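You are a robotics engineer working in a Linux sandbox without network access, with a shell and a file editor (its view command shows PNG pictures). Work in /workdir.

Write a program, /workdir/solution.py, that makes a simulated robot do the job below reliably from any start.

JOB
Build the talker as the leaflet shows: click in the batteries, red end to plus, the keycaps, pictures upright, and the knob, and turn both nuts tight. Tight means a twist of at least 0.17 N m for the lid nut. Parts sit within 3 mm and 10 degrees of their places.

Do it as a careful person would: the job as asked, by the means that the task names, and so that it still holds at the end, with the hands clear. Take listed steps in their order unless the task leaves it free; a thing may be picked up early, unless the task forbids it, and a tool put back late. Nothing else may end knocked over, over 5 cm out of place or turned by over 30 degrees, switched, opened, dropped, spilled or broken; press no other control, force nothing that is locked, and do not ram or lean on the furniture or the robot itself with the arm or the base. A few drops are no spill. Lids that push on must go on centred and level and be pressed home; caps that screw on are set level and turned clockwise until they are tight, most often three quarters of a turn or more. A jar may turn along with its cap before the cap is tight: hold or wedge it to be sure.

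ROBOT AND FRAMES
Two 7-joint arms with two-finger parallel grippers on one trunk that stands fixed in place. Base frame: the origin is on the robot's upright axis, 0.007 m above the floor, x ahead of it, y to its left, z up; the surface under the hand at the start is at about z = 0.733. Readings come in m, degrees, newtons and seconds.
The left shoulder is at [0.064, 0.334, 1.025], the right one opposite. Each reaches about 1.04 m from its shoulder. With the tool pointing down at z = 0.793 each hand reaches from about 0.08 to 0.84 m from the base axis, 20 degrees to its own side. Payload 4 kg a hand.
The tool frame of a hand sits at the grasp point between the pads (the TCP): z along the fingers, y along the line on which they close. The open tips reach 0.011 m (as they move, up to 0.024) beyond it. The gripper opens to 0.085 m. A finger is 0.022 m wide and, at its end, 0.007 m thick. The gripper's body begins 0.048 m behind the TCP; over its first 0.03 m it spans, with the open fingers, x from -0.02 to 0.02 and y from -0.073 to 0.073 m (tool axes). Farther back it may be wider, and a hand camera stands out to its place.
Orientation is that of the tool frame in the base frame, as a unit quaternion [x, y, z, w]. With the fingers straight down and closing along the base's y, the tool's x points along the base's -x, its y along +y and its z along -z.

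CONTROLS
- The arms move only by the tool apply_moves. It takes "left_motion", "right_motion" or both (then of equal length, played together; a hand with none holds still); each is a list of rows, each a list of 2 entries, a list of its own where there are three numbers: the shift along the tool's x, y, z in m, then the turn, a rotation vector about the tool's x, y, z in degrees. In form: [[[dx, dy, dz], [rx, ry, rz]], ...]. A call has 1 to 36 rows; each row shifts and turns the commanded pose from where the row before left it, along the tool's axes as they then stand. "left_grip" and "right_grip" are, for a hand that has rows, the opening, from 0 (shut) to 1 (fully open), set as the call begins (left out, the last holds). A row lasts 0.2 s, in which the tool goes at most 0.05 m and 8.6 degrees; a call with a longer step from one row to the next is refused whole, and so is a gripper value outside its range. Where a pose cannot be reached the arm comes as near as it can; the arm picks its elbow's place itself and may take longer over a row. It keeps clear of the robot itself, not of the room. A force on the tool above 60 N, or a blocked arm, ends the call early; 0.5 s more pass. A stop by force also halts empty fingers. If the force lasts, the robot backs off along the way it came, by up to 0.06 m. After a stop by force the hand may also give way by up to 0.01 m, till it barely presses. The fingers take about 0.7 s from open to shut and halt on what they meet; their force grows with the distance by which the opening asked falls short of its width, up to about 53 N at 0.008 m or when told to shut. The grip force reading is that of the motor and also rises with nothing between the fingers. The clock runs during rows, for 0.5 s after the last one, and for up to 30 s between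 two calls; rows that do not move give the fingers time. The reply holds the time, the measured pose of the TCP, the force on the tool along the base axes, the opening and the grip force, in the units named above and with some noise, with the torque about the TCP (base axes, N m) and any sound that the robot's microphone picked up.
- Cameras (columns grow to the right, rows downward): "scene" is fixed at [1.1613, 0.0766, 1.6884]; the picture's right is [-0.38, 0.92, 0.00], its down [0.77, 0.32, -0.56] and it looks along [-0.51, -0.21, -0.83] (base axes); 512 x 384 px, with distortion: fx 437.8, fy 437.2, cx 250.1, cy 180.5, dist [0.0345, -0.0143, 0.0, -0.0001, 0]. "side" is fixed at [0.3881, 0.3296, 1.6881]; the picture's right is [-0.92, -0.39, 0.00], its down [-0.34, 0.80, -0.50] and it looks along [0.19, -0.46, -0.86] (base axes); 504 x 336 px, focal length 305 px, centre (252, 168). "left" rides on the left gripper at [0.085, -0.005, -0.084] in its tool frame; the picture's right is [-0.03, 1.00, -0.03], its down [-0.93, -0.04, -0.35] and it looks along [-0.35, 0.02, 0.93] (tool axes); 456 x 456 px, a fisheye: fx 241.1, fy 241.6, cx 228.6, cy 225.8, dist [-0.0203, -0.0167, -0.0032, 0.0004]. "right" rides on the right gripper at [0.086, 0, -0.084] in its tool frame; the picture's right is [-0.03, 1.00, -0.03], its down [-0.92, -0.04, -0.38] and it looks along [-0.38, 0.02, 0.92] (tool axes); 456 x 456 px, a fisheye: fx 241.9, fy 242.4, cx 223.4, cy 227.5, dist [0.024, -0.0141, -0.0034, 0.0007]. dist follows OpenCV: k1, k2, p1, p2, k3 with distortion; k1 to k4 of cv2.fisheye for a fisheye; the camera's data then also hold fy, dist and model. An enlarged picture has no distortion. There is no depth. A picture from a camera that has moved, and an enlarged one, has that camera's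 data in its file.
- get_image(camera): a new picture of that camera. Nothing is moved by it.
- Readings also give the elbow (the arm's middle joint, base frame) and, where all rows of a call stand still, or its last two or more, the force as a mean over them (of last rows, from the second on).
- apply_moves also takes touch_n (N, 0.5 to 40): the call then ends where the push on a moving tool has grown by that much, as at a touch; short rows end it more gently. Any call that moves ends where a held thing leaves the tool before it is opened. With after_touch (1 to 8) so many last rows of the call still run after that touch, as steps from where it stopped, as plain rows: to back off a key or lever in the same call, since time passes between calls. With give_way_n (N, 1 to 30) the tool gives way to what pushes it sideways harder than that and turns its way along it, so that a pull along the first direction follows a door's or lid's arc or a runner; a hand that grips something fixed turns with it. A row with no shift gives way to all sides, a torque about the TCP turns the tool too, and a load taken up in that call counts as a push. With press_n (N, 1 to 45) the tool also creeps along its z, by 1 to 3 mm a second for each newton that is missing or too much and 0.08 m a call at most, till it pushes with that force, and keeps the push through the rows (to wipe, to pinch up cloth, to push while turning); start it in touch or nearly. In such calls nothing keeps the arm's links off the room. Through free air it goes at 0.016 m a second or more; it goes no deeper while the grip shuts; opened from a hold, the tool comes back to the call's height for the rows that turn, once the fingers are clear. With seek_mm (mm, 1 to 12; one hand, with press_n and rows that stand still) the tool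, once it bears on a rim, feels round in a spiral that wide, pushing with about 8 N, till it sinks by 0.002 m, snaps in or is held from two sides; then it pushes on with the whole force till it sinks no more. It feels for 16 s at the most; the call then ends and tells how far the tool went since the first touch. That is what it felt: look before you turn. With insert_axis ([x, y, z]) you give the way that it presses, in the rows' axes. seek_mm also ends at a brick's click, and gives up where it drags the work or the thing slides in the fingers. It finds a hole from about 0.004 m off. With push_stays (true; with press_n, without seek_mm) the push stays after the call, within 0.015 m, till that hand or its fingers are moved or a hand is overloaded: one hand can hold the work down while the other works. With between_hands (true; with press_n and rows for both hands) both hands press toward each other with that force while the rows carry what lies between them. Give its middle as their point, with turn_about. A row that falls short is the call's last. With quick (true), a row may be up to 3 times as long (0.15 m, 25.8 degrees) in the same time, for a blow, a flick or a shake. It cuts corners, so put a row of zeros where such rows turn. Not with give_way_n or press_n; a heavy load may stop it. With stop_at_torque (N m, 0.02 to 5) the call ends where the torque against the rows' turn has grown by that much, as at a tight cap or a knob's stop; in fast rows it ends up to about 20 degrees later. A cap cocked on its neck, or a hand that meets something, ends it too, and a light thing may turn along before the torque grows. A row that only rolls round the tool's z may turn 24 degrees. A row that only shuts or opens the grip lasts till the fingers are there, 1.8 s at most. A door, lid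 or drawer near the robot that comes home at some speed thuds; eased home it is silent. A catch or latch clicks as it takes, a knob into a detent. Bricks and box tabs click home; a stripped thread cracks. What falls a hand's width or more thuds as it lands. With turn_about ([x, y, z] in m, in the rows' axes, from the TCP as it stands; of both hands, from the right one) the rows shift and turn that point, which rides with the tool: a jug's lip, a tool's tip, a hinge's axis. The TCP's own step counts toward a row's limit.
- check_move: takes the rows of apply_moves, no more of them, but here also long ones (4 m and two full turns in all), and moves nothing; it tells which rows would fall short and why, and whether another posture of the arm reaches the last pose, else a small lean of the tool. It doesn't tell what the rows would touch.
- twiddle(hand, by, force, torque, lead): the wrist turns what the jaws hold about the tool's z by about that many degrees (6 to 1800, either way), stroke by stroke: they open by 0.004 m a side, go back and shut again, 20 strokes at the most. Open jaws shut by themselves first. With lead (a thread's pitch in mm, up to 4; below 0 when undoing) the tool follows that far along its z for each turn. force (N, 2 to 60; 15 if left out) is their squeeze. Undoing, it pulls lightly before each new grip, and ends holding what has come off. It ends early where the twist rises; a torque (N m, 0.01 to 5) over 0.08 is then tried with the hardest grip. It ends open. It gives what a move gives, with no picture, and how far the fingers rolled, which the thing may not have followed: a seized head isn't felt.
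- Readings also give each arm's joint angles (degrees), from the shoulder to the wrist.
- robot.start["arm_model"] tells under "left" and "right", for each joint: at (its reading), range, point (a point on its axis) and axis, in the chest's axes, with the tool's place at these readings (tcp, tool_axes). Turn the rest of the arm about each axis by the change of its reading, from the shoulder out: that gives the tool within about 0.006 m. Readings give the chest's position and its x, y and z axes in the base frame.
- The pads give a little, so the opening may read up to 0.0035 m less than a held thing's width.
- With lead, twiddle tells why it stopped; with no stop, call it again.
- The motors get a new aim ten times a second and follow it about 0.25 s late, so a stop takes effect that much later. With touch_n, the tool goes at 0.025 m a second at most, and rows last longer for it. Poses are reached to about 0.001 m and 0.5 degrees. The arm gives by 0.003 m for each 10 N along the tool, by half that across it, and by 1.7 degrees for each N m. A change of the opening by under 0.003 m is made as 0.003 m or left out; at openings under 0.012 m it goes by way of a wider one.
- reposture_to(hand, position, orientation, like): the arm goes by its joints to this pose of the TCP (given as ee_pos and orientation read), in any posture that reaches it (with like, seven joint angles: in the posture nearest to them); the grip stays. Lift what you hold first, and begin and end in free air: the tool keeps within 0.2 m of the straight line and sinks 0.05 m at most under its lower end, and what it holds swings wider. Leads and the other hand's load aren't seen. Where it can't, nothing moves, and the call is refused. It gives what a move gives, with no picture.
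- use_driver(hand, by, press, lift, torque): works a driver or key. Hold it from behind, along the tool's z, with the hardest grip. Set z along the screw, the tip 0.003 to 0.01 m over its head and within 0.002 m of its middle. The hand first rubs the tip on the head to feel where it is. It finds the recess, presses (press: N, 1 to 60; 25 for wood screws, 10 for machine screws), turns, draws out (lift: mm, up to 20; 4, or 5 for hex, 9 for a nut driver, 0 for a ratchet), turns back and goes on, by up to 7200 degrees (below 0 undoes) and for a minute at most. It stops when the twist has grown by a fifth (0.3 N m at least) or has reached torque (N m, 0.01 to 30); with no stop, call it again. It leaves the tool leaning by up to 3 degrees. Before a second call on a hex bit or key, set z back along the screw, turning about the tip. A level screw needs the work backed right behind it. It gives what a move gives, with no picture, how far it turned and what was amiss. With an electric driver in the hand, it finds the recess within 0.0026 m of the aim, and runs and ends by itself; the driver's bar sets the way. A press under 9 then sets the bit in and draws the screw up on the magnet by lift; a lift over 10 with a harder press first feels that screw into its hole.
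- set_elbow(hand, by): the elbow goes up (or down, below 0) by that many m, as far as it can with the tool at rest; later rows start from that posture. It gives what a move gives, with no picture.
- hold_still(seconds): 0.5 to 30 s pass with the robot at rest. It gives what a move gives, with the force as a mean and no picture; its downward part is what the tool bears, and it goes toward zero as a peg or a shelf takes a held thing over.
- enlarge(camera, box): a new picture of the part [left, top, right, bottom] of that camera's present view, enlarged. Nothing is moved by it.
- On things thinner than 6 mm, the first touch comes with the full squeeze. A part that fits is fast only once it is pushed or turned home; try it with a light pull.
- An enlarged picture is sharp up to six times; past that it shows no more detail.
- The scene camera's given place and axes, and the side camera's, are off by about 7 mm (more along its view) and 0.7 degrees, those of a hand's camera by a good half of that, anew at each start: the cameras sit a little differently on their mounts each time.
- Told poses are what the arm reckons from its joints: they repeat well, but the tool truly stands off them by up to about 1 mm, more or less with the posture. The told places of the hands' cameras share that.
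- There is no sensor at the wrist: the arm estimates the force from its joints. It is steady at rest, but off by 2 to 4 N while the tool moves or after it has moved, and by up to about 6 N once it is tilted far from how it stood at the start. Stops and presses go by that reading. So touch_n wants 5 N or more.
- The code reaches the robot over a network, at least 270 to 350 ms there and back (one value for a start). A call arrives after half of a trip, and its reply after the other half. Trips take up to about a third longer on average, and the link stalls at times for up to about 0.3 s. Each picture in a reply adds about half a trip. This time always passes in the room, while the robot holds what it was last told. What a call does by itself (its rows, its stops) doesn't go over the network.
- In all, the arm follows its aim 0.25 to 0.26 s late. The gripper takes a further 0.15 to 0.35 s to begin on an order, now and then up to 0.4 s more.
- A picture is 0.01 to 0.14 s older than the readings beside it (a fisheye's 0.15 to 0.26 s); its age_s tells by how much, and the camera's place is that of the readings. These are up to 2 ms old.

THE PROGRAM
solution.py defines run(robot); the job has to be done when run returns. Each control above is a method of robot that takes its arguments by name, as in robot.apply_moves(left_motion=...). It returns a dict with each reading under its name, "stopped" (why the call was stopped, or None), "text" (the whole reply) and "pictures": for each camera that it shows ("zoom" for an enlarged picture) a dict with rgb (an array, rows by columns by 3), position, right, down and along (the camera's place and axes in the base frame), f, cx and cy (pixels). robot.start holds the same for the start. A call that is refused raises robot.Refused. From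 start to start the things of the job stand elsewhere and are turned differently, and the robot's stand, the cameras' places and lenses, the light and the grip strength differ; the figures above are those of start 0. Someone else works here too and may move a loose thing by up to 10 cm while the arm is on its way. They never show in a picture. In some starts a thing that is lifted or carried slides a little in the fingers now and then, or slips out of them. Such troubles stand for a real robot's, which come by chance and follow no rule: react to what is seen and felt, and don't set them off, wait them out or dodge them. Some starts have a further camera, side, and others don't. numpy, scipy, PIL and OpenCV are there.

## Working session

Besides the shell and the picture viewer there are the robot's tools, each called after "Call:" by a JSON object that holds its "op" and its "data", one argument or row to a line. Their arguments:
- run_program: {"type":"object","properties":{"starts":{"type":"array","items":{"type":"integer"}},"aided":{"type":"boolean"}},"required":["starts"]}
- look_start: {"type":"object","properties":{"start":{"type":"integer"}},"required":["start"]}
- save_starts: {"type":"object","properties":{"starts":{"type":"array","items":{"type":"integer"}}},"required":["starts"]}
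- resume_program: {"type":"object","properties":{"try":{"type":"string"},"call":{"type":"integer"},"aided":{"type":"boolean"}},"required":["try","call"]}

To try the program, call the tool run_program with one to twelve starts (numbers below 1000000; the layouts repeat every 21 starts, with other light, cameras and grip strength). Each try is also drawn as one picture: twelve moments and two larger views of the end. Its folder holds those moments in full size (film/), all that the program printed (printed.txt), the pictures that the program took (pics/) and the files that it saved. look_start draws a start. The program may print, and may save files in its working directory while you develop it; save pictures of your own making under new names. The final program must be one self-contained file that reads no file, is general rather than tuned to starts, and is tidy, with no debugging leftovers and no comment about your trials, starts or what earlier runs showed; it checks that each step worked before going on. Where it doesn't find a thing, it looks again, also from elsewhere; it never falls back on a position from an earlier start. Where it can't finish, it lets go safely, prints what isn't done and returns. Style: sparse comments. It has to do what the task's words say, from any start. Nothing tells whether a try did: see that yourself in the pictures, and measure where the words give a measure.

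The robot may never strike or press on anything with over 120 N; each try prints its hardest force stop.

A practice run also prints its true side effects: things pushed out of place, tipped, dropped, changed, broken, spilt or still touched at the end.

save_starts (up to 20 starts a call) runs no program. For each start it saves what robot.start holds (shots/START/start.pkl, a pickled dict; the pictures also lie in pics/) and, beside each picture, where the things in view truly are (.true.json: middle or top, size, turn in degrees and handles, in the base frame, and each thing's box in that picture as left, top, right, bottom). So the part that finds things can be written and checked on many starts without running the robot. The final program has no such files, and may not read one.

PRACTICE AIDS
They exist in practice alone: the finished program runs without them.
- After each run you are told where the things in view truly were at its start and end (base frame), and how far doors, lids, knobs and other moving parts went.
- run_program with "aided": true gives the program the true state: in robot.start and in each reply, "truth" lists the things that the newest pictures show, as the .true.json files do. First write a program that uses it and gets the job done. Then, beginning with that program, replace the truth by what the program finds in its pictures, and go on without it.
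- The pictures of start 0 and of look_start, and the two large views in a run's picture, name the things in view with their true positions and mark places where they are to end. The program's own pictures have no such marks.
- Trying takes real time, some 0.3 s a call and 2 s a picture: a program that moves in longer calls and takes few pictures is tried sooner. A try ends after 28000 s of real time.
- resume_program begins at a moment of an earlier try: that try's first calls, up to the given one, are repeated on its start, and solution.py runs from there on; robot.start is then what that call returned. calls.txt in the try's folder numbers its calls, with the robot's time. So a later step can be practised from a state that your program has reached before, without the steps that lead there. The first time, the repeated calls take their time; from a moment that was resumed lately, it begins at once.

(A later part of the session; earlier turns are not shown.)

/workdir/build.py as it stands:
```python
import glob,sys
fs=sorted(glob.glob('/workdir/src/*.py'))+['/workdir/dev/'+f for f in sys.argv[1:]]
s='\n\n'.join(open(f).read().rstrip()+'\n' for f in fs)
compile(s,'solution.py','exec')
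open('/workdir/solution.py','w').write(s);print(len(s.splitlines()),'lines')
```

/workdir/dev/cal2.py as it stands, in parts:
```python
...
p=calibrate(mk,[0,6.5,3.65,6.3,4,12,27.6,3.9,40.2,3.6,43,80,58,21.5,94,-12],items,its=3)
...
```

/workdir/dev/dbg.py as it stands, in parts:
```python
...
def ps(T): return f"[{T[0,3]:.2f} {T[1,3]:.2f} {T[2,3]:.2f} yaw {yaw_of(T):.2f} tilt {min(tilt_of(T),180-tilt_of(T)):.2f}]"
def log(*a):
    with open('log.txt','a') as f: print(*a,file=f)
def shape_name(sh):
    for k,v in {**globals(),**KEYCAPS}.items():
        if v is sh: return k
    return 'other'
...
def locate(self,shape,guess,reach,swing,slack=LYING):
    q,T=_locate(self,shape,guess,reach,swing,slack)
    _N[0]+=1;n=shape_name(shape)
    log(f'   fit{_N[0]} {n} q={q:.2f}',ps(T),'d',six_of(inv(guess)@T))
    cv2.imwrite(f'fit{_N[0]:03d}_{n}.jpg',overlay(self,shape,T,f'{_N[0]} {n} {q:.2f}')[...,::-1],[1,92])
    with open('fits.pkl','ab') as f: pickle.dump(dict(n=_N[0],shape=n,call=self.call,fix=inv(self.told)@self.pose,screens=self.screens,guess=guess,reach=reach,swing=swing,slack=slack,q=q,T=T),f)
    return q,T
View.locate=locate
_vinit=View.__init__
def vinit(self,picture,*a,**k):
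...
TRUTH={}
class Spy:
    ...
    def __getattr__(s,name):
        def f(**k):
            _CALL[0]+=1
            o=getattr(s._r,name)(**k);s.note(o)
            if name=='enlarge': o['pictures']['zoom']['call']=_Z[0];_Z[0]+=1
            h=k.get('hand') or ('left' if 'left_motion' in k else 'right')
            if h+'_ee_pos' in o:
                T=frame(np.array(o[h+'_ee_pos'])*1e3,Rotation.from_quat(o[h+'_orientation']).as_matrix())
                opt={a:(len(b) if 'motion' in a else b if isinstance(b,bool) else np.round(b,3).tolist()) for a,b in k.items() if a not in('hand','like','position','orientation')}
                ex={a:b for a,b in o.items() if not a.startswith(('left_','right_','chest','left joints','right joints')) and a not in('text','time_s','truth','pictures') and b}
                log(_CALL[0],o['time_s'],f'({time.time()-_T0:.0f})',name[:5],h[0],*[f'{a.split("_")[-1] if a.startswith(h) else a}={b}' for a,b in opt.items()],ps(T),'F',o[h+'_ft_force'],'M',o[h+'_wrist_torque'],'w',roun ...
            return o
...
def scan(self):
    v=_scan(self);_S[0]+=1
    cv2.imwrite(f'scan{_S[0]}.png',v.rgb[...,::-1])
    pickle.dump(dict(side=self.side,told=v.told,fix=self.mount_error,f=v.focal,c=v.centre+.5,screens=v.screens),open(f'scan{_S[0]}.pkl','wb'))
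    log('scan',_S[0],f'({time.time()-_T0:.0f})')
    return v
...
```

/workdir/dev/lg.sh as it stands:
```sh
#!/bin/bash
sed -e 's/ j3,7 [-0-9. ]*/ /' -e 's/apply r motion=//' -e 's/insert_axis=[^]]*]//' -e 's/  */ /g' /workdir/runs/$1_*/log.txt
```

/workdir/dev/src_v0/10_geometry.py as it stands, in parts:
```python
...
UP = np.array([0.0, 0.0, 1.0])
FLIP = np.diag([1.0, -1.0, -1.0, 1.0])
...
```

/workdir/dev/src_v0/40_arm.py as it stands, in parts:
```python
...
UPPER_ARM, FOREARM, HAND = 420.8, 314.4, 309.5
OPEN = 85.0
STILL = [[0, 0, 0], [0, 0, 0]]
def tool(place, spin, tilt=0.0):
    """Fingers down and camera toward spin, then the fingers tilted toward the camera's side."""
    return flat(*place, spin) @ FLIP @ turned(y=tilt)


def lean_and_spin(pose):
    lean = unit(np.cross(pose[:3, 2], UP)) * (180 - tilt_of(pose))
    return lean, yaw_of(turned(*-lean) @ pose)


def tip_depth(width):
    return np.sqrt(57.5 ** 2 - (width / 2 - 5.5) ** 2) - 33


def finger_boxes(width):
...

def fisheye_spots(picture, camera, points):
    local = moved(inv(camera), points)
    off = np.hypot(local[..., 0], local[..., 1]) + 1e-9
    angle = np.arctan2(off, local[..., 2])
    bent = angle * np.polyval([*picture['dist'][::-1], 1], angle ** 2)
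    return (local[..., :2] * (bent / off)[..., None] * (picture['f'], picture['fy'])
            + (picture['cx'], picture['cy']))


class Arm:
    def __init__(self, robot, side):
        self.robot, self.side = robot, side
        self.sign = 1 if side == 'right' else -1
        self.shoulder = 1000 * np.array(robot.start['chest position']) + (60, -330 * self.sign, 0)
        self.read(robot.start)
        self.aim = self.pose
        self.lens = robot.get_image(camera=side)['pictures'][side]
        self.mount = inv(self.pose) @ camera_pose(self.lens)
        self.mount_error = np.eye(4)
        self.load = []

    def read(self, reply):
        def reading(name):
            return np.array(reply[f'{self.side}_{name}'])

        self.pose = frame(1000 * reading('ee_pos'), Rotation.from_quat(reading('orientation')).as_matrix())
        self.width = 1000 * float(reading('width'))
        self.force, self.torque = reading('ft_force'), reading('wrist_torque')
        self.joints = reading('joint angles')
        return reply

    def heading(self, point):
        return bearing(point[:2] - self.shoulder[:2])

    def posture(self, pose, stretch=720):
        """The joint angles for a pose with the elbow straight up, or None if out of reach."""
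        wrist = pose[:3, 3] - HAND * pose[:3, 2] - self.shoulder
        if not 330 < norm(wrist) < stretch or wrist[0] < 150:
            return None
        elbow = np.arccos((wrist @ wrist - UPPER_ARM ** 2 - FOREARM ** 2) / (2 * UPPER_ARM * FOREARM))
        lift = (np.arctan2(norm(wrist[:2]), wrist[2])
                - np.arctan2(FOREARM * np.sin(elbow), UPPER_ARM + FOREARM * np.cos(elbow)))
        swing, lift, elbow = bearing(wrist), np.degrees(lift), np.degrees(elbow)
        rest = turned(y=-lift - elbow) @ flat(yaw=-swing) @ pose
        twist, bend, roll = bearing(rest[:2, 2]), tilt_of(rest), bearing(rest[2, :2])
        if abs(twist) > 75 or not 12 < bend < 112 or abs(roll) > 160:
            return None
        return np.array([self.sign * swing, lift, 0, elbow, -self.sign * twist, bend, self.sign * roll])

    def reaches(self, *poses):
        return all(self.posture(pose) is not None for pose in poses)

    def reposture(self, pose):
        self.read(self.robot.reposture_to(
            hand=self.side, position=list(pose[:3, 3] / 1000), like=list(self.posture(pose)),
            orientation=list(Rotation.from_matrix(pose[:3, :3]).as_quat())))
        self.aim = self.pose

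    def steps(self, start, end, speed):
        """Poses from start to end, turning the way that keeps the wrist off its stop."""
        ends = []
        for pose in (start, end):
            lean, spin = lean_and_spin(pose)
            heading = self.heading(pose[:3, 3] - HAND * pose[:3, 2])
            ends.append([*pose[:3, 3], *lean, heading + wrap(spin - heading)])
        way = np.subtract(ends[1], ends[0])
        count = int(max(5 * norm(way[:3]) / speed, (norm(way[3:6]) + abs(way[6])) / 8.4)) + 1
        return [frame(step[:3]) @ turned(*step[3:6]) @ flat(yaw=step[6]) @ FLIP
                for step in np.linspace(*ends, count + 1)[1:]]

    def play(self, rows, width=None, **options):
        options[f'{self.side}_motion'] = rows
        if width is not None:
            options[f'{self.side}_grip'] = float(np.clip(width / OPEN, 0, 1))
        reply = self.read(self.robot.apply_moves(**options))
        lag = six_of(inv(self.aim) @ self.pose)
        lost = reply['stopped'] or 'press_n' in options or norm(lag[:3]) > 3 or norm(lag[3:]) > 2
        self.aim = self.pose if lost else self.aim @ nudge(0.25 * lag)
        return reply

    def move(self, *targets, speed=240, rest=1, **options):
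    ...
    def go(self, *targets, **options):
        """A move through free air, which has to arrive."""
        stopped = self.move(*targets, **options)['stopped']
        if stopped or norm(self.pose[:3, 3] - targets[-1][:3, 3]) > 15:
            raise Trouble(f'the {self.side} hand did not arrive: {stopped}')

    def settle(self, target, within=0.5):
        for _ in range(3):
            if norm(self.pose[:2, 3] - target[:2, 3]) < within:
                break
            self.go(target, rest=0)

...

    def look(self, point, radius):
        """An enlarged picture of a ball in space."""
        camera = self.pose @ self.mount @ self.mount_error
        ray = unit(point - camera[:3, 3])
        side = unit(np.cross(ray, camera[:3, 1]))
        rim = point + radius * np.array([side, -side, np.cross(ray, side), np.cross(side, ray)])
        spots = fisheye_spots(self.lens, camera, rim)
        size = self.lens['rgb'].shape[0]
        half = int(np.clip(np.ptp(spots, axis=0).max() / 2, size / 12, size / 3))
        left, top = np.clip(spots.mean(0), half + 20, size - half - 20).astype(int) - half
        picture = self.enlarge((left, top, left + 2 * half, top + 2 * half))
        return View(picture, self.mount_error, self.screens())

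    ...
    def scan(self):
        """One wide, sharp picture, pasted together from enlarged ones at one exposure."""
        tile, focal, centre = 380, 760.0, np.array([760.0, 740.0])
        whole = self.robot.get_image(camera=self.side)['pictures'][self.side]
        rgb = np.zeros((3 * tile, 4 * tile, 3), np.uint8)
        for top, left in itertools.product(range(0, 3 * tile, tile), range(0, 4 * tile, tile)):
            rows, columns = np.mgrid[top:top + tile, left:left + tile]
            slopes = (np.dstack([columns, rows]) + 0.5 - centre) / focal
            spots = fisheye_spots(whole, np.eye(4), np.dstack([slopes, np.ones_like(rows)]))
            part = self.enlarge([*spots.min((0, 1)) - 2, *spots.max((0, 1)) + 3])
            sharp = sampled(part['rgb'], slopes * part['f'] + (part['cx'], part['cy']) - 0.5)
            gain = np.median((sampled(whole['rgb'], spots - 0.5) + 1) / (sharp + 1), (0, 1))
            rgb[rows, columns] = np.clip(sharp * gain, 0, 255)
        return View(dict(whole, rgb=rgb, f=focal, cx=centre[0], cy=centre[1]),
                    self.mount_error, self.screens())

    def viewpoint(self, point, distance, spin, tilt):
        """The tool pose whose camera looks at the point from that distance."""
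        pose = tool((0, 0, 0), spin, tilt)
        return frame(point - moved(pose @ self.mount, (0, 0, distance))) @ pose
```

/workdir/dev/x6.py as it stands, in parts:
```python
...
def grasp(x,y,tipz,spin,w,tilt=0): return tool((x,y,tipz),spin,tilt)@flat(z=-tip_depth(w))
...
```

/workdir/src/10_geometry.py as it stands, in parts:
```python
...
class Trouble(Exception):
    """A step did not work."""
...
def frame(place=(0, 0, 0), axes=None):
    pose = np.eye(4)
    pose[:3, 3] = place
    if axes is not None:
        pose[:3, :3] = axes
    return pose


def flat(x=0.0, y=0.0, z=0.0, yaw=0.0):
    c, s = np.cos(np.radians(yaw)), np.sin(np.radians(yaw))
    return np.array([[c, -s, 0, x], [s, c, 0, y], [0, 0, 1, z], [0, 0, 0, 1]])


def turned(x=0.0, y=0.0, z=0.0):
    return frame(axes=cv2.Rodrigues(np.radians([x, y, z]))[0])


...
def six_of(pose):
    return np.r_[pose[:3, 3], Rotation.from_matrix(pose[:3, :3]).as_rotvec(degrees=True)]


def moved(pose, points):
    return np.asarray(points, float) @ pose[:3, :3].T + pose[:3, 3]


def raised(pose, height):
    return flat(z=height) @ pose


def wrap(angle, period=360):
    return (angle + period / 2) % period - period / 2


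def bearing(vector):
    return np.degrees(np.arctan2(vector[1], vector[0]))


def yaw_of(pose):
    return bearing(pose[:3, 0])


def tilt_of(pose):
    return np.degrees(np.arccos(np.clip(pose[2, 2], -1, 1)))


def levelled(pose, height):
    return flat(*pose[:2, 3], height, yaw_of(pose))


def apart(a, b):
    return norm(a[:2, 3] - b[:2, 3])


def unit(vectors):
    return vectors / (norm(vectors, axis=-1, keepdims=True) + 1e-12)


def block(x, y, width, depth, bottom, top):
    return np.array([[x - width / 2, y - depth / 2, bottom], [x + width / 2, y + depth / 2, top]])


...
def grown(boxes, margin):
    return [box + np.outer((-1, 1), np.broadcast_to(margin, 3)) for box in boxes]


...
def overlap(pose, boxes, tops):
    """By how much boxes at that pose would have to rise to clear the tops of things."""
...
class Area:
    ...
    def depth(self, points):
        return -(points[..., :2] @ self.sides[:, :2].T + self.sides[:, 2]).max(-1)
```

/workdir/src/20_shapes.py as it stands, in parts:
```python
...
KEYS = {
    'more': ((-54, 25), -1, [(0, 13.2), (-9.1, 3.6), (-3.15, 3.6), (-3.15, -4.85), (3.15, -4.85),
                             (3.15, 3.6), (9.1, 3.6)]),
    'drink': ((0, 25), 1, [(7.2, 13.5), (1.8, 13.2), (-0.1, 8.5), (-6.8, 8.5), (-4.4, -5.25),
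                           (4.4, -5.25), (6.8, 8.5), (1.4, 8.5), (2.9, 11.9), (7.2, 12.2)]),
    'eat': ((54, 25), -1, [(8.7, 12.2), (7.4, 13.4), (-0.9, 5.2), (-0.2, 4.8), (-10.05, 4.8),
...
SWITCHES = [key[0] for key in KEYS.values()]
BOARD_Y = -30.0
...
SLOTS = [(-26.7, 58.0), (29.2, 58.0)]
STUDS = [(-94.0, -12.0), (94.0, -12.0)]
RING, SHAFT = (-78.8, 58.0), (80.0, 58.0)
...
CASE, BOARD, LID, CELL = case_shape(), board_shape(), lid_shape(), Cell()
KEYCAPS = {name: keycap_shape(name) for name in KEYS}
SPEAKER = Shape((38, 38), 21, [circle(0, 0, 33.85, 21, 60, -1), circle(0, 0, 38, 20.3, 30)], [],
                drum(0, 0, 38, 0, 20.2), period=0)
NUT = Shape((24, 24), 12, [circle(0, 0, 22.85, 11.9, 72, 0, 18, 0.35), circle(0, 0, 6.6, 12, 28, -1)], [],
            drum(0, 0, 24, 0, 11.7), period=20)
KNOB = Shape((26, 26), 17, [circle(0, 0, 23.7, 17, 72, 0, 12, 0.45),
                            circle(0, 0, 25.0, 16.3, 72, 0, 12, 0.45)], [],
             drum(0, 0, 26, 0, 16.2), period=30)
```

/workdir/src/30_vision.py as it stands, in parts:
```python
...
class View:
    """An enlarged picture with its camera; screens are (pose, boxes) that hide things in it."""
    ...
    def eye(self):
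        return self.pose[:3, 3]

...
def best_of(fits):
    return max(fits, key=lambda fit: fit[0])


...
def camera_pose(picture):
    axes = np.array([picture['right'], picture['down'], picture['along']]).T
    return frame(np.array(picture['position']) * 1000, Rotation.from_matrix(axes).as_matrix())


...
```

```bash
cd /workdir/dev && cat > /tmp/a.py <<'E'
import sys;sys.path.insert(0,'/workdir/dev')
from load import *
for s in list(range(24))+[42]:
    st=pickle.load(open(f'/workdir/shots/{s}/start.pkl','rb'));o=''
    for h in('left','right'):
        T=frame(np.array(st[h+'_ee_pos'])*1e3,Rotation.from_quat(st[h+'_orientation']).as_matrix())
        M=inv(T)@camera_pose(st['pictures'][h]);p=st['pictures'][h]
        o+=f"{h} {M[:3,3].round(0)} pitch {np.degrees(np.arcsin(-M[0,2])):.0f} side {np.degrees(np.arcsin(M[1,2])):.0f} f {p['f']:.0f} {p['rgb'].shape[:2]} at {T[:3,3].round(0)}  "
    print(s,o)
E
python3 /tmp/a.py; cat cal2.py | head -60
```

```text
0 left [ 84.  -5. -84.] pitch 21 side 1 f 241 (456, 456) at [ 374.   36. 1031.]  right [ 86.   1. -84.] pitch 23 side 1 f 242 (456, 456) at [ 492. -427. 1074.]  
1 left [ 83.  -4. -80.] pitch 24 side -0 f 252 (456, 456) at [ 539.   72. 1040.]  right [ 81.  -4. -77.] pitch 25 side 4 f 236 (456, 456) at [ 496. -383. 1032.]  
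2 left [ 79.  -3. -79.] pitch 22 side -1 f 238 (456, 456) at [ 522.  150. 1030.]  right [ 86.  -4. -81.] pitch 21 side 2 f 233 (456, 456) at [ 472. -269. 1028.]  
3 left [ 76.   4. -74.] pitch 28 side -1 f 241 (456, 456) at [ 486.  242. 1043.]  right [ 84.   4. -81.] pitch 21 side -4 f 238 (456, 456) at [ 446. -111. 1044.]  
4 left [ 81.  -1. -83.] pitch 21 side 2 f 246 (456, 456) at [ 439.  136. 1052.]  right [ 82.  -1. -80.] pitch 24 side 3 f 248 (456, 456) at [ 483. -251.  998.]  
5 left [ 78.  -3. -83.] pitch 23 side 2 f 242 (456, 456) at [ 444.  122. 1069.]  right [ 80.  -1. -83.] pitch 21 side -2 f 248 (456, 456) at [ 497. -220. 1002.]  
6 left [ 78.  -3. -82.] pitch 29 side 0 f 228 (456, 456) at [509. 189. 975.]  right [ 83.  -5. -81.] pitch 21 side -1 f 226 (456, 456) at [ 469. -275. 1069.]  
7 left [ 80.  -5. -83.] pitch 22 side -3 f 240 (456, 456) at [561. 279. 978.]  right [ 80.   6. -84.] pitch 21 side 0 f 231 (456, 456) at [ 445. -116. 1076.]  
8 left [ 76.  -2. -82.] pitch 28 side 3 f 239 (456, 456) at [511. 184. 974.]  right [ 78.  -6. -82.] pitch 22 side -3 f 242 (456, 456) at [ 438. -138. 1054.]  
9 left [ 78.   2. -77.] pitch 30 side -3 f 247 (456, 456) at [ 431.  160. 1066.]  right [ 82.  -6. -82.] pitch 27 side -1 f 252 (456, 456) at [ 508. -191. 1005.]  
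10 left [ 84.  -2. -80.] pitch 30 side -1 f 234 (456, 456) at [ 503.  375. 1046.]  right [ 78.   4. -81.] pitch 25 side -0 f 233 (456, 456) at [ 526. -134. 1026.]  
11 left [ 80.  -3. -80.] pitch 21 side -3 f 252 (456, 456) at [ 513.  181. 1035.]  right [ 80.   1. -78.] pitch 28 side -3 f 226 (456, 456) at [ 465. -281. 1059.]  
12 left [ 79.  -6. -84.] pitch 21 side -4 f 260 (456, 456) at [504. 201. 991.]  right [ 85.   1. -83.] pitch 28 side 2 f 218 (456, 456) at [ 554. -293.  982.]  
13 left [ 83.  -1. -80.] pitch 26 side 1 f 235 (456, 456) at [ 373.  -45. 1013.]  right [ 79.   4. -82.] pitch 21 side -0 f 243 (456, 456) at [ 428. -492. 1063.]  
14 left [ 84.   4. -80.] pitch 23 side 2 f 240 (456, 456) at [ 438.  137. 1055.]  right [ 77.   2. -80.] pitch 29 side -1 f 237 (456, 456) at [ 436. -324. 1080.]  
15 left [ 73.  -4. -75.] pitch 26 side 1 f 242 (456, 456) at [ 500.  397. 1034.]  right [ 76.   2. -79.] pitch 27 side -2 f 244 (456, 456) at [ 452.  -88. 1049.]  
16 left [ 80.  -3. -80.] pitch 29 side -3 f 252 (456, 456) at [ 438.  137. 1051.]  right [ 78.   5. -79.] pitch 22 side -4 f 224 (456, 456) at [ 486. -363. 1003.]  
17 left [ 77.   5. -77.] pitch 25 side 2 f 249 (456, 456) at [ 512.  362. 1007.]  right [ 81.   6. -82.] pitch 30 side 3 f 238 (456, 456) at [ 480. -554. 1019.]  
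18 left [ 80.   2. -84.] pitch 22 side -3 f 238 (456, 456) at [498. 217. 985.]  right [ 82.   2. -81.] pitch 22 side 4 f 255 (456, 456) at [ 510. -190. 1042.]  
19 left [ 82.  -0. -80.] pitch 24 side 3 f 241 (456, 456) at [524. 144. 991.]  right [ 80.   5. -78.] pitch 28 side -1 f 234 (456, 456) at [ 491. -305.  999.]  
20 left [ 79.   5. -84.] pitch 30 side -2 f 242 (456, 456) at [ 451.   91. 1074.]  right [ 79.   5. -82.] pitch 27 side 3 f 226 (456, 456) at [ 556. -290.  972.]  
21 left [ 85.  -2. -84.] pitch 22 side 2 f 239 (456, 456) at [ 374.   43. 1055.]  right [ 85.  -6. -81.] pitch 23 side 2 f 234 (456, 456) at [ 422. -488. 1063.]  
22 left [ 76.   5. -78.] pitch 26 side -1 f 236 (456, 456) at [ 533.  103. 1016.]  right [ 76.   5. -77.] pitch 29 side -3 f 231 (456, 456) at [ 464. -284. 1033.]  
23 left [ 83.  -6. -81.] pitch 30 side -0 f 236 (456, 456) at [ 442.  125. 1041.]  right [ 85.  -3. -81.] pitch 26 side 2 f 248 (456, 456) at [ 522. -348. 1002.]  
42 left [ 78.  -4. -84.] pitch 23 side 1 f 252 (456, 456) at [ 376.   -2. 1020.]  right [ 77.   2. -77.] pitch 27 side -0 f 234 (456, 456) at [ 516. -511. 1039.]  
from cal import *
F=fits(10);G=fits(11)
def octagon(w,d,c): 
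    x,y=w/2,d/2
    return [(-x+c,-y),(x-c,-y),(x,-y+c),(x,y-c),(x-c,y),(-x+c,y),(-x,y-c),(-x,-y+c)]
def mk(p):
    marks=[polygon(octagon(216+p[0],180+p[0],p[1]),13,5),oblong(0,0,216-2*p[2],180-2*p[2],13,6,corner=8),oblong(0,0,216-2*p[2],180-2*p[2],p[3],6,corner=8),oblong(0,0,216+p[0],180+p[0],p[4],6,corner=8),
      circle(*RING, 28.9, 12.6, 20), oblong(p[11],p[12], 17.6, 17.6, p[13], 2, corner=1),oblong(1.1, 58, 111.2, 21.6, 10.35, 4, -1, corner=1),circle(p[11],p[12],p[9],p[10],10)]
    for x,y in STUDS: marks+=[circle(np.sign(x)*p[14],p[15],p[5],p[6],16),circle(np.sign(x)*p[14],p[15],p[7],p[8],10)]
    sol=[block(s*106.2,0,3.2,180,0.2,12.8) for s in(-1,1)]+[block(0,s*88.2,216,3.2,0.2,12.8) for s in(-1,1)]+[block(0,0,215,179,.2,5.5)]
    sol+=[block(x,y,8,8,0,27) for x,y in STUDS]+[block(x,y,5,5,0,39) for x,y in STUDS]
    return Shape((216,180,43),13,marks,[],sol)
items=[[view_of(d),d['T'],733.3] for d in (F[1],F[5],F[11],F[16],G[3],G[5],G[8],G[10])]+[[v,v.locate(CASE,T,4,2)[1],733.3] for v,T in list(old('talker case'))[:13:2]]
p=calibrate(mk,[0,6.5,3.65,6.3,4,12,27.6,3.9,40.2,3.6,43,80,58,21.5,94,-12],items,its=3)
ims=[overlay(v,mk(p),T,1.6) for v,T,z in (items[0],items[4])]
def mk(p,name='more'):
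    _, shade, picture = KEYS[name]
    def sc(e,k,dy=0): e=e.copy();e[:,:2]*=k;e[:,1]+=dy;return e
    marks = [sc(polygon(picture, 16, 0.7, shade),p[0]/20,p[5]), sc(oblong(0, 0, 36,36, p[2], 3, corner=3.5),p[1]/36)]
    edges = [sc(oblong(0, 0, 33,33, p[7], 2.5, corner=2.5),p[3]/33), sc(oblong(0, 0, 41,41, p[6], 2.5, corner=2.5),p[4]/41)]
    return Shape((41, 41, 16), 16, marks, edges, [block(0, 0, 35.6, 35.6, 0, 14.2),block(0, 0, 32.5, 32.5, 0, 15.6)])
for n in KEYS:
    items=[[view_of(d),d['T'],733.3] for d in G.values() if d['shape']==n and d['T'][2,3]<736 and abs(d['fix'][0,3]-1.387)<.01]+[[v,v.locate(KEYCAPS[n],T,4,2)[1],733.3] for v,T in old(n+' keycap')]
    print(n);p=calibrate(lambda p:mk(p,n),[20,36,14.5,33,41,0,1.7,16],items,its=2)
for tag,sh in(('lid nut',NUT),('volume knob',KNOB)):
    ims+=[overlay(v,sh,v.locate(sh,T,4,30)[1],1.6) for v,T in list(old(tag))[1:2]]
sheet([np.uint8(255*(i/255.)**.6) for i in ims],2,'/tmp/a.png')
```

```bash
cd /workdir/dev && ./lg.sh 013 | cut -c1-190 | sed -n 1,60p | grep -v '^ fit'; ./lg.sh 009 2>/dev/null | head -30; grep -h -i "left\b\|touch\|snap" ../runs/007_*/printed.txt | cut -c1-200 | head -20
```

```text
4 9.7 repos l [379.90 280.00 949.90 yaw -0.23 tilt 0.11] F [0.2, 0.7, 0.2] M [-0.07, 0.01, 0.01] w 85.2 0.0 
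5 18.4 repos r [499.90 -400.70 999.80 yaw -0.11 tilt 0.26] F [-1.5, -1.0, -0.5] M [0.07, -0.24, 0.02] w 85.2 0.0 
6 21.4 10 grip=0.282 [593.60 -166.60 825.20 yaw 72.18 tilt 0.26] F [-1.1, -1.0, -0.7] M [-0.04, -0.16, 0.03] w 24.3 0.1 
8 23.8 5 [592.30 -168.00 764.40 yaw 72.18 tilt 0.26] F [-2.0, -0.7, -0.4] M [0.12, -0.23, 0.05] w 24.3 0.0 
9 25.4 1 grip=0.0 [592.40 -168.00 764.80 yaw 72.18 tilt 0.26] F [-1.7, -0.7, -0.5] M [0.14, -0.21, 0.04] w 3.6 48.6 
10 28.2 9 [582.00 -238.10 764.70 yaw 72.02 tilt 0.16] F [-0.8, -1.2, -1.9] M [0.21, -0.06, -0.07] w 3.6 48.5 
11 29.8 1 grip=0.247 [582.00 -237.60 764.70 yaw 72.02 tilt 0.16] F [-0.2, -1.2, -2.2] M [0.21, -0.02, 0.07] w 20.7 0.1 
12 31.1 2 [582.30 -237.00 810.70 yaw 72.02 tilt 0.32] F [-1.4, 0.3, -1.8] M [-0.04, -0.18, 0.01] w 20.7 0.0 
13 32.8 2 grip=0.824 [582.40 -237.50 809.90 yaw 72.02 tilt 0.11] F [-1.4, -0.5, -2.0] M [0.0, -0.18, 0.05] w 69.9 0.0 
== battery
15 37.3 15 grip=0.424 [471.30 -593.90 801.00 yaw -32.16 tilt 0.23] F [-0.9, -0.7, 0.3] M [-0.03, -0.26, 0.0] w 36.0 0.0 
17 39.6 4 [470.50 -593.60 760.30 yaw -31.58 tilt 0.11] F [-1.9, -0.6, -2.4] M [0.01, -0.18, 0.05] w 36.0 0.1 
18 41.2 1 grip=0.0 [470.50 -593.60 760.60 yaw -31.58 tilt 0.16] F [-1.8, -0.6, -2.1] M [-0.01, -0.18, 0.05] w 14.1 53.0 
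19 42.6 3 [471.10 -593.30 820.90 yaw -31.58 tilt 0.11] F [-0.7, 0.0, -0.5] M [-0.01, 0.02, -0.01] w 14.1 52.9 
20 45.6 11 [730.20 -256.80 803.80 yaw -107.82 tilt 0.16] F [-2.1, 0.5, -1.5] M [-0.24, -0.29, 0.08] w 14.1 53.0 
goal [729.32 -255.23 770.34 yaw -106.91 tilt 0.16]
23 48.3 3 [730.20 -255.60 782.60 yaw -107.09 tilt 0.36] F [-0.2, 0.0, -0.9] M [-0.04, 0.15, 0.11] w 14.1 52.7 
24 49.3 1 [730.20 -255.40 783.70 yaw -107.09 tilt 0.36] F [-0.5, 0.0, -1.4] M [-0.06, 0.09, 0.1] w 14.1 52.9 
25 50.3 1 [730.20 -255.40 783.60 yaw -107.09 tilt 0.36] F [-0.4, -0.1, -1.6] M [-0.06, 0.09, 0.1] w 14.1 52.6 
26 51.3 1 [730.20 -255.40 783.60 yaw -107.09 tilt 0.36] F [-0.5, -0.1, -1.5] M [-0.05, 0.08, 0.09] w 14.1 53.6 
27 53.4 6 [730.10 -255.70 772.90 yaw -106.99 tilt 0.11] F [-4.2, -0.5, 5.9] M [-0.04, 0.11, 0.2] w 14.1 52.6 
28 55.4 apply r press_n=25 motion=6 [730.00 -255.80 770.40 yaw -107.25 tilt 0.16] F [-13.2, -1.0, 25.1] M [-0.19, 0.29, -0.05] w 14.1 52.8 {'heard': 'snap'} 
left [ 0.68 -0.57 0.06]
29 57.6 1 grip=0.247 [730.00 -255.80 770.40 yaw -107.25 tilt 0.16] F [-0.3, 0.1, -1.5] M [-0.09, -0.06, 0.04] w 21.3 0.0 
30 58.8 2 [728.90 -254.90 795.90 yaw -106.67 tilt 0.47] F [-0.6, -1.0, -0.9] M [0.14, -0.02, 0.05] w 21.3 0.1 
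31 60.5 2 grip=0.824 [729.40 -255.60 815.70 yaw -106.67 tilt 0.46] F [-1.7, -0.4, -0.7] M [0.05, -0.31, 0.03] w 70.5 0.1 
REL [-24.41 58.07 20.18 0.11 -2.32 1.04]
== battery
34 64.7 10 grip=0.424 [439.30 -451.70 801.10 yaw -73.01 tilt 0.16] F [-1.1, 0.5, -1.7] M [-0.09, -0.09, 0.04] w 36.3 0.1 
36 66.9 4 [439.20 -450.00 760.90 yaw -73.01 tilt 0.16] F [-0.9, 0.2, -1.5] M [-0.01, -0.15, 0.01] w 36.3 0.1 
37 68.5 1 grip=0.0 [439.30 -450.10 761.10 yaw -72.50 tilt 0.11] F [-1.5, -0.2, -1.2] M [0.07, -0.19, -0.13] w 14.1 52.6 
38 70.1 3 [439.90 -449.80 821.20 yaw -72.50 tilt 0.11] F [-0.9, -0.5, -2.4] M [0.06, -0.13, -0.14] w 14.1 52.5 
39 72.6 8 [711.70 -309.40 806.90 yaw -108.23 tilt 0.26] F [-1.0, 0.1, -2.2] M [-0.07, -0.1, 0.05] w 14.1 53.1 
goal [712.20 -309.60 771.31 yaw -108.20 tilt 0.26]
42 75.2 3 [712.10 -310.20 785.30 yaw -108.23 tilt 0.32] F [-1.2, 0.1, -1.5] M [-0.16, -0.16, 0.07] w 14.1 52.6 
43 76.2 1 [712.30 -310.10 785.70 yaw -108.23 tilt 0.32] F [-1.3, 0.1, -1.6] M [-0.19, -0.16, 0.09] w 14.1 53.1 
44 77.3 1 [712.20 -310.10 785.60 yaw -108.23 tilt 0.32] F [-1.1, 0.2, -1.4] M [-0.16, -0.11, 0.07] w 14.1 52.9 
45 79.3 6 [712.30 -309.50 776.10 yaw -108.23 tilt 0.23] F [-5.7, -0.4, 8.6] M [0.01, -0.05, 0.04] w 14.1 52.7 
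46 81.3 apply r press_n=25 motion=6 [712.80 -309.70 770.60 yaw -108.30 tilt 0.32] F [-12.7, -0.9, 23.0] M [0.18, 0.07, 0.04] w 14.1 52.7 {'heard': 'snap'} 
left [ 0.6 -0.1 -0.71]
47 83.9 1 grip=0.247 [712.70 -309.80 770.60 yaw -108.30 tilt 0.32] F [-1.4, 0.1, -1.6] M [0.0, -0.14, 0.03] w 21.3 0.0 
48 85.2 2 [712.30 -309.30 799.80 yaw -108.23 tilt 0.51] F [0.0, 1.3, -0.8] M [-0.23, 0.02, 0.07] w 21.3 0.1 
49 86.9 2 grip=0.824 [711.70 -310.10 815.50 yaw -108.23 tilt 0.34] F [-0.5, 0.1, -1.8] M [0.04, -0.11, 0.03] w 69.9 0.0 
REL [30.63 58.06 19.37 0.04 -1.04 0.04]
== speaker
52 92.7 19 grip=0.706 [812.80 -254.30 803.70 yaw 10.26 tilt 20.11] F [-0.3, -0.5, -2.1] M [-0.02, -0.24, 0.01] w 60.0 0.0 
54 94.8 4 [812.80 -253.90 763.70 yaw 10.26 tilt 20.11] F [-1.0, -0.5, -0.2] M [0.03, -0.17, -0.14] w 60.0 0.0 
posture left [0.4  0.3  1.05] err [-0.3  0.  -0.3] [-0.23 -0.11  0.11] [6.0, 5.2, 1.4, 100.4, -0.3, 74.5, -4.4] None [0.2, -0.4, 0.0] 0.0852 0.0 8.0 []
```

```bash
cd /workdir && cp -r src dev/src_v1 && python3 - <<'E'
import re
p='src/40_arm.py';s=open(p).read()
s=s.replace('''def lean_and_spin(pose):
    lean = unit(np.cross(pose[:3, 2], UP)) * (180 - tilt_of(pose))
    return lean, yaw_of(turned(*-lean) @ pose)
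''','''def spin_and_lean(pose):
    lean = unit(np.cross(pose[:3, 2], UP)) * (180 - tilt_of(pose))
    spin = yaw_of(turned(*-lean) @ pose)
    return spin, moved(flat(yaw=-spin), lean)
''')
s=s.replace('''def fisheye_spots(''','''def hand_boxes(width):
    return [*finger_boxes(width), block(0, 0, 76, 90, -135, -78), block(72, 0, 86, 70, -140, -62),
            block(-50, 0, 30, 60, -135, -85), block(32, 0, 166, 100, -330, -135)]


def wrist_of(poses):
    return poses[..., :3, 3] - HAND * poses[..., :3, 2]


def fisheye_spots(''')
a=s.index('    def heading(self');b=s.index('    def play(self')
s=s[:a]+'''    def heading(self, point):
        return bearing(point[:2] - self.shoulder[:2])

    def drawn_in(self, pose, distance):
        return flat(*distance * unit(self.shoulder[:2] - wrist_of(pose)[:2])) @ pose

    def posture(self, poses):
        """The joint angles in radians, as the right arm counts them, with the elbow straight up."""
        x, y, z = (wrist_of(poses) - self.shoulder).T
        cosine = (x * x + y * y + z * z - UPPER_ARM ** 2 - FOREARM ** 2) / (2 * UPPER_ARM * FOREARM)
        swing, elbow = np.arctan2(y, x), np.arccos(np.clip(cosine, -1, 1))
        lift = (np.arctan2(np.hypot(x, y), z)
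                - np.arctan2(FOREARM * np.sin(elbow), UPPER_ARM + FOREARM * np.cos(elbow)))
        hand = Rotation.from_euler('zy', -np.array([swing, lift + elbow]).T).as_matrix() @ poses[..., :3, :3]
        return np.array([swing, lift, 0 * x, elbow, -np.arctan2(hand[..., 1, 2], hand[..., 0, 2]),
                         np.arccos(hand[..., 2, 2]), np.arctan2(hand[..., 2, 1], hand[..., 2, 0])])

    def strain(self, poses, airspace):
        """How ill tool poses suit the arm: infinite out of reach, high if it leans out of the airspace."""
        swing, lift, _, elbow, twist, bend, roll = self.posture(poses)
        wrist = wrist_of(poses)
        span = norm(wrist - self.shoulder, axis=-1)
        swing = swing - FOREARM * np.sin(elbow) * np.sin(roll / 3) / span
        joint = self.shoulder[:2] + (UPPER_ARM * np.sin(lift) * np.array([np.cos(swing), np.sin(swing)])).T
        outside = -np.minimum(airspace.depth(joint), airspace.depth(wrist))
        twist, bend, roll = np.degrees(np.abs([twist, bend, roll]))
        cost = roll / 8 + 2 * (roll - 130).clip(0) + 3 * (span - 695).clip(0) + 5 * (outside - 30).clip(0)
        reached = (330 < span) & (span < 722) & (twist < 75) & (12 < bend) & (bend < 112) & (roll < 160)
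        return np.where(reached, cost, np.inf)

    def reposture(self, pose):
        like = np.degrees(self.posture(pose)) * np.resize((self.sign, 1), 7)
        self.read(self.robot.reposture_to(
            hand=self.side, position=list(pose[:3, 3] / 1000), like=list(like),
            orientation=list(Rotation.from_matrix(pose[:3, :3]).as_quat())))
        self.aim = self.pose

    def steps(self, start, end, speed):
        """Poses from start to end, turning the way that keeps the wrist off its stop."""
        ends = []
        for pose in (start, end):
            spin, lean = spin_and_lean(pose)
            heading = self.heading(wrist_of(pose))
            ends.append([*pose[:3, 3], heading + wrap(spin - heading), *lean])
        way = np.subtract(ends[1], ends[0])
        count = int(max(5 * norm(way[:3]) / speed, (abs(way[3]) + norm(way[4:])) / 8.4)) + 1
        return [flat(*step[:4]) @ turned(*step[4:]) @ FLIP for step in np.linspace(*ends, count + 1)[1:]]

'''+s[b:]
s=s.replace('''        self.load = []
''','''        self.parked = tool((340, -270 * self.sign, 960), 0)
        self.load = self.held = None
        self.clicked = False
''')
s=s.replace('''        self.force, self.torque = reading('ft_force'), reading('wrist_torque')
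        self.joints = reading('joint angles')
''','')
s=s.replace('''        lag = six_of(''','''        self.clicked |= any(word in str(reply.get('heard')) for word in ('snap', 'click'))
        lag = six_of(''')
a=s.index('    def settle(');b=s.index('    def look(')
s=s[:a]+'''    def lower(self, target):
        """Goes down gently; tells how far above the target the hand came to rest."""
        self.move(target, touch_n=8, rest=0)
        return self.pose[2, 3] - target[2, 3]

    def press(self, force, **options):
        return self.play([STILL] * 6, press_n=force, insert_axis=list(-self.pose[2, :3]), **options)

    def grip(self, width):
        return self.play([STILL], width)

    def rise(self, height=45):
        """After a press the motors aim too deep, so that a first move up can fall short."""
        target = raised(self.pose, height)
        self.move(target)
        if self.pose[2, 3] < target[2, 3] - 6:
            self.move(target)

    def let_go(self, gap):
        self.grip(self.width + 2 * gap)
        self.load = None
        self.rise()

    def screens(self):
        fingers = [(self.pose, finger_boxes(self.width))]
        return fingers + ([(self.pose @ self.held, grown(self.load.part.shape.solids, 1))] if self.load else [])

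'''+s[b:]
s=s.replace('''        tile, focal, centre = 380, 760.0, np.array([760.0, 740.0])
''','''        tile, focal, centre = 380, 760.0, np.array([760.0, 400 - 960 * self.mount[0, 2]])
''')
open(p,'w').write(s)
E
cat > src/50_parts.py <<'E'
# ---------------------------------------------------------------- the parts and how to hold them

TILTS = (0, 8, -8, 15, -15, 22, -22, 29, -29, 36, 43, 50, 56)
SEAT_GAP, PICK_GAP = 2.5, 6.0
BOARD_SEAT, LID_SEAT = flat(0, BOARD_Y, 11.7), flat(z=12.4)

Grasp = namedtuple('Grasp', 'pose width tilt')


def grasps(tip, width, spins, spots=((0, 0),)):
    """Tool poses in the part's frame, with the fingers' lowest corners at the height tip."""
    found = []
    for spot, spin, tilt in itertools.product(spots, spins, TILTS):
        heel = 11 * np.sin(np.radians(tilt))
        pose = flat(*spot, tip, spin) @ tool((heel, 0, abs(heel)), 0, tilt) @ flat(z=-tip_depth(width))
        found.append(Grasp(pose, width, abs(tilt)))
    return found


class Part:
    """Its seat is a pose in the case; higher than entry above that it touches nothing."""

    def __init__(self, name, shape, grasps, seat=None, entry=0, steepest=0, clicks=False):
        self.name, self.shape, self.grasps = name, shape, grasps
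        self.seat, self.entry, self.clicks = seat, entry, clicks
        self.seat_grasps = [grasp for grasp in grasps if grasp.tilt <= steepest]
        self.pose = None

    @property
    def tops(self):
        return moved(self.pose, self.shape.tops)


def empty_case():
    return Part('case', CASE, grasps(7.5, 3.7, (0, 180), list(itertools.product((-50, 0, 50), (-88, 88))))
                + grasps(7.5, 3.7, (90, 270), list(itertools.product((-106, 106), (-55, 22)))))


def parts_in_order():
    sides, around = range(0, 360, 90), range(0, 360, 30)
    cell = grasps(-4.6, 14.1, (0, 180)) + grasps(-5.4, 49.7, (90, 270))
    parts = [Part('battery', CELL, cell, flat(*slot, 17.45), 14, 15, True) for slot in SLOTS]
    parts += [Part('speaker', SPEAKER, grasps(10, 38, around), flat(*RING, 5.9), 10, 36),
              Part('board', BOARD, grasps(4, 15.6, sides, SWITCHES[1::3]), BOARD_SEAT, 11, 29)]
    parts += [Part(f'{name} keycap', KEYCAPS[name], grasps(3.5, 36, sides),
                   BOARD_SEAT @ flat(*KEYS[name][0], 12.3), 9, 15, True) for name in KEYS]
    parts.append(Part('lid', LID, grasps(22, 14, (0, 180), [(0, 28)]) + grasps(22, 76, (90, 270), [(0, 28)]),
                      LID_SEAT, 26, 43))
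    parts += [Part('nut', NUT, grasps(3, 24, around), flat(*stud, 34, 25), 10) for stud in STUDS]
    parts.append(Part('knob', KNOB, grasps(4.5, 25.5, around), flat(*SHAFT, 33), 13, 22, True))
    tops = CASE.tops
    for part in parts:
        part.seat_grasps = [grasp for grasp in part.seat_grasps
                            if overlap(part.seat @ grasp.pose, hand_boxes(grasp.width + 2 * SEAT_GAP), tops) < 0]
        tops = np.vstack([tops, moved(part.seat, part.shape.tops)])
    return parts
E
cat > /tmp/a.py <<'E'
import sys;sys.path.insert(0,'/workdir/dev')
from load import *
t=time.time()
for p in parts_in_order():
    d={}
    for g in p.seat_grasps:
        s,l=spin_and_lean(g.pose);d.setdefault(round(s)%360,[]).append(-round(l[1]))
    print(p.name,{k:(min(v),max(v)) for k,v in d.items()})
print(time.time()-t)
E
python3 /tmp/a.py
```

```text
battery {0: (-15, 15), 180: (-15, 15)}
battery {0: (-15, 15), 180: (-15, 15)}
speaker {0: (-29, 36), 30: (-29, 36), 150: (-29, 36), 180: (-29, 36), 210: (-29, 36), 330: (-29, 36)}
board {0: (-29, 29), 90: (-29, 29), 180: (-29, 29), 270: (-29, 29)}
more keycap {0: (-15, 15), 90: (-15, 15), 180: (-15, 15), 270: (-15, 15)}
drink keycap {0: (-15, 15), 90: (-15, 15), 180: (-15, 15), 270: (-15, 15)}
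eat keycap {0: (-15, 15), 90: (-15, 15), 180: (-15, 15), 270: (-15, 15)}
yes keycap {90: (-15, 15), 270: (-15, 15)}
no keycap {90: (-15, 15), 270: (-15, 15)}
help keycap {90: (-15, 15), 270: (-15, 15)}
lid {90: (-29, 43), 270: (-29, 43)}
nut {0: (0, 0), 120: (0, 0), 150: (0, 0), 180: (0, 0), 300: (0, 0), 330: (0, 0)}
nut {0: (0, 0), 30: (0, 0), 60: (0, 0), 120: (0, 0), 150: (0, 0), 180: (0, 0), 210: (0, 0), 240: (0, 0), 300: (0, 0), 330: (0, 0)}
knob {0: (-22, 22), 30: (-22, 22), 60: (-22, 22), 90: (-22, 22), 120: (-22, 22), 150: (-22, 22), 180: (-22, 22), 210: (-22, 22), 240: (-22, 22), 270: (-22, 22), 300: (-22, 22), 330: (-22, 22)}
0.6829254627227783
```

```bash
cd /workdir && python3 - <<'E'
p='src/50_parts.py';s=open(p).read()
a=s.index('class Part:');b=s.index('    @property')
s=s[:a]+'''class Part:
    """Its seat is a pose in the case; higher than entry above that it touches nothing."""

    def __init__(self, name, shape, grasps, seat=None, entry=0, steepest=0, clicks=False, seat_grasps=None):
        self.name, self.shape, self.grasps = name, shape, grasps
        self.seat, self.entry, self.clicks = seat, entry, clicks
        self.seat_grasps = [grasp for grasp in seat_grasps or grasps if abs(grasp.tilt) <= steepest]
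        self.pose = None

'''+s[b:]
s=s.replace('Grasp(pose, width, abs(tilt))','Grasp(pose, width, tilt)')
s=s.replace('''    parts.append(Part('lid', LID, grasps(22, 14, (0, 180), [(0, 28)]) + grasps(22, 76, (90, 270), [(0, 28)]),
                      LID_SEAT, 26, 43))
    parts += [Part('nut', NUT, grasps(3, 24, around), flat(*stud, 34, 25), 10) for stud in STUDS]
''','''    handle = grasps(28.5, 14, (0, 180), [(0, 28)]) + grasps(24, 76, (90, 270), [(0, 28)])
    parts.append(Part('lid', LID, handle, LID_SEAT, 26, 43))
    parts += [Part('nut', NUT, grasps(3, 24, around), flat(*stud, 34, STROKE / 2), 10,
                   seat_grasps=grasps(3, 24, (0, 180))) for stud in STUDS]
''')
s=s.replace("BOARD_SEAT, LID_SEAT =","STROKE = 50  # the fingers can turn a nut this far without meeting a keycap\nBOARD_SEAT, LID_SEAT =")
open(p,'w').write(s)
E
cat > src/60_bench.py <<'E'
# ---------------------------------------------------------------- what lies where

FOUND, CONFIRMED = 0.6, 0.45
STATIONS = [((510, -300, 1170), (510, 210, 1170)), ((560, -450, 1100), (580, 60, 1100)),
            ((430, -480, 1130), (430, 100, 1130))]


def arch(values):
    """The lowest profile that rises once and falls once, a step ahead of the values."""
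    values = ndimage.maximum_filter1d(np.maximum(values, 0.0), 3)
    return np.minimum(np.maximum.accumulate(values), np.maximum.accumulate(values[::-1])[::-1])


class Bench:
    """Keeps track of the things on the table and moves the hands clear of them."""

    def __init__(self, robot):
        self.arms = [Arm(robot, 'right'), Arm(robot, 'left')]
        self.case, self.loose = empty_case(), parts_in_order()
        self.height = 740.0
        self.clutter = np.zeros((0, 3))
        self.ground = self.airspace = None

    def obstacles(self, *but):
        return np.vstack([self.clutter] + [part.tops for part in (self.case, *self.loose)
                                           if part.pose is not None and part not in but])

    def travel(self, arm, target, width=None, margin=None):
        for other in self.arms:
            if other is not arm and apart(other.pose, other.parked) > 20:
                other.go(*self.route(other, other.parked, other.width, 40), rest=0)
        margin = margin or (12 if arm.load else 30)
        arm.go(*self.route(arm, target, max(arm.width, width or 0), margin), width=width)

    def route(self, arm, target, width, margin):
        """A way over low things, drawn toward the shoulder where it meets tall ones or the end of reach."""
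        tops = self.obstacles(arm.load and arm.load.part)
        bodies = [(np.eye(4), grown(hand_boxes(width), 5))]
        if arm.load:
            bodies.append((arm.held, grown(arm.load.part.shape.solids, (8, 8, 0))))

        def lift(pose):
            return max(overlap(pose @ offset, boxes, tops) for offset, boxes in bodies) + margin

        def passes(pose):
            return lift(pose) < 100 and norm(wrist_of(raised(pose, max(lift(pose), 0))) - arm.shoulder) < 724

        steps = [arm.pose, *arm.steps(arm.pose, target, 170)]
        pulls = [next((by for by in range(0, 200, 20) if passes(arm.drawn_in(pose, by))), 0) for pose in steps]
        if any(pulls):
            steps = [arm.pose, *map(arm.drawn_in, steps, arch(pulls)), target]
        return [*map(raised, steps, arch([min(lift(pose), 100) for pose in steps])), target]

    def calibrate(self):
        """Looks at the case from several sides to learn how the cameras sit and how high the table is."""
        for arm, station in zip(self.arms, STATIONS[0]):
            arm.reposture(tool(station, 0, 22))
        views = [arm.look(np.array([700, 0.5 * arm.pose[1, 3], self.height]), 400) for arm in self.arms]
        for stations in STATIONS:
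            share, self.case.pose = best_of(view.hunt(CASE, self.height) for view in views)
            if share > CONFIRMED:
                break
            views = self.scans(stations)
        else:
            raise Trouble('the case is not to be seen')
        self.height = np.mean([self.calibrate_arm(arm) for arm in self.arms[::-1]])

    def calibrate_arm(self, arm):
        for _ in range(3):
            sightings = []
            for turn, tilt, distance in ((0, 50, 330), (70, 12, 280), (0, 15, 380), (-70, 12, 280)):
                middle = self.case.pose[:3, 3]
                pose = arm.viewpoint(middle, distance, arm.heading(middle) + turn, tilt)
                while norm(wrist_of(pose) - arm.shoulder) > 690:
                    pose = arm.drawn_in(pose, 10)
                self.travel(arm, pose, OPEN)
                view = arm.look(middle, 165)
                share, pose = best_of(view.locate(CASE, raised(self.case.pose, z), 110, 30, (9, 9, 9, 1, 1, 9))
                                      for z in (-6, 0, 6))
                if share > CONFIRMED:
                    sightings.append((view, pose))
                    self.case.pose = levelled(pose, pose[2, 3])
            if len(sightings) == 4:
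                mount_error, pose, discord = fit_mount(sightings, CASE)
                if discord < 2:
                    arm.mount_error, self.case.pose = mount_error, pose
                    return pose[2, 3]
        raise Trouble(f'the {arm.side} camera gives no steady view of the case')

    def scans(self, stations):
        views = []
        for arm, station in zip(self.arms, stations):
            self.travel(arm, tool(station, 0, 22), OPEN)
            views.append(arm.scan())
        return views
E
cat > dev/x8.py <<'E'
_fm=fit_mount
def fit_mount(s,sh):
    o=_fm(s,sh);log('MOUNT',six_of(o[0]),ps(o[1]),'discord',round(o[2],2));return o
def run(robot):
    robot=Spy(robot)
    B=Bench(robot);B.calibrate();log('HEIGHT',B.height,TRUTH.get('talker case'))
    B.scans(STATIONS[0])
    pickle.dump(dict(height=B.height,case=B.case.pose,truth=TRUTH),open('state.pkl','wb'))
E
python3 - <<'E'
p='/workdir/dev/dbg.py';s=open(p).read()
s=s.replace('''    _N[0]+=1;n=shape_name(shape)
''','''    if _QUIET[0] or self.size[0]>1000: return q,T
    _N[0]+=1;n=shape_name(shape)
''')
s=s.replace("_vinit=View.__init__",'''_QUIET=[0];_hunt=View.hunt
def hunt(self,shape,*a):
    _QUIET[0]=1;q,T=_hunt(self,shape,*a);_QUIET[0]=0
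    log(f'   hunt {shape_name(shape)} q={q:.2f}',ps(T));return q,T
View.hunt=hunt
_vinit=View.__init__''')
s=s.replace("o[h+'_joint angles'][6],ex","o[h+'_joint angles'][6],*np.round(o[h+'_elbow'][:2],3),ex")
open(p,'w').write(s)
E
python3 build.py dbg.py x8.py
```

```text
1018 lines
```

Call:
{"op": "run_program", "data": {
  "starts": [15],
  "aided": true
}}

```text
start 15: the program ran to its end; ended at 113 s after 53 calls; force stops 0; side effects: none; picture: runs/021_start15/film.png
truly, at the start (base frame, m): talker case middle [0.626, 0.175, 0.761], turned 171.0 degrees; speaker middle [0.529, 0.349, 0.75], turned 91.0 degrees; switch board middle [0.772, -0.06, 0.749], turned -58.0 degrees; talker lid middle [0.684, 0.446, 0.759], turned -81.0 degrees; battery middle [0.667, -0.319, 0.747], turned -32.0 degrees; battery middle [0.808, 0.134, 0.747], turned -36.0 degrees; more keycap middle [0.446, 0.472, 0.748], turned 168.0 degrees; drink keycap middle [0.752, -0.23, 0.748], turned 12.0 degrees; eat keycap middle [0.823, -0.345, 0.748], turned -154.0 degrees; yes keycap middle [0.58, -0.214, 0.748], turned 116.0 degrees; no keycap middle [0.513, 0.672, 0.748], turned 121.0 degrees; help keycap middle [0.644, -0.139, 0.748], turned 4.0 degrees; lid nut middle [0.573, -0.153, 0.746], turned 133.0 degrees; lid nut middle [0.828, -0.183, 0.746], turned -101.0 degrees; volume knob middle [0.552, 0.423, 0.748], turned -90.0 degrees; battery rest middle [0.577, 0.01, 0.744], turned -60.0 degrees
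truly, at the end (base frame, m): talker case middle [0.626, 0.175, 0.761], turned 171.0 degrees; speaker middle [0.529, 0.349, 0.75], turned 91.0 degrees; switch board middle [0.772, -0.06, 0.749], turned -58.0 degrees; talker lid middle [0.684, 0.446, 0.759], turned -81.0 degrees; battery middle [0.667, -0.319, 0.747], turned -32.0 degrees; battery middle [0.808, 0.134, 0.747], turned -36.0 degrees; more keycap middle [0.446, 0.472, 0.748], turned 168.0 degrees; drink keycap middle [0.752, -0.23, 0.748], turned 12.0 degrees; eat keycap middle [0.823, -0.345, 0.748], turned -154.0 degrees; yes keycap middle [0.58, -0.214, 0.748], turned 116.0 degrees; no keycap middle [0.513, 0.672, 0.748], turned 121.0 degrees; help keycap middle [0.644, -0.139, 0.748], turned 4.0 degrees; lid nut middle [0.573, -0.153, 0.746], turned 133.0 degrees; lid nut middle [0.828, -0.183, 0.746], turned -101.0 degrees; volume knob middle [0.552, 0.423, 0.748], turned -90.0 degrees; battery rest middle [0.577, 0.01, 0.744], turned -60.0 degrees
```

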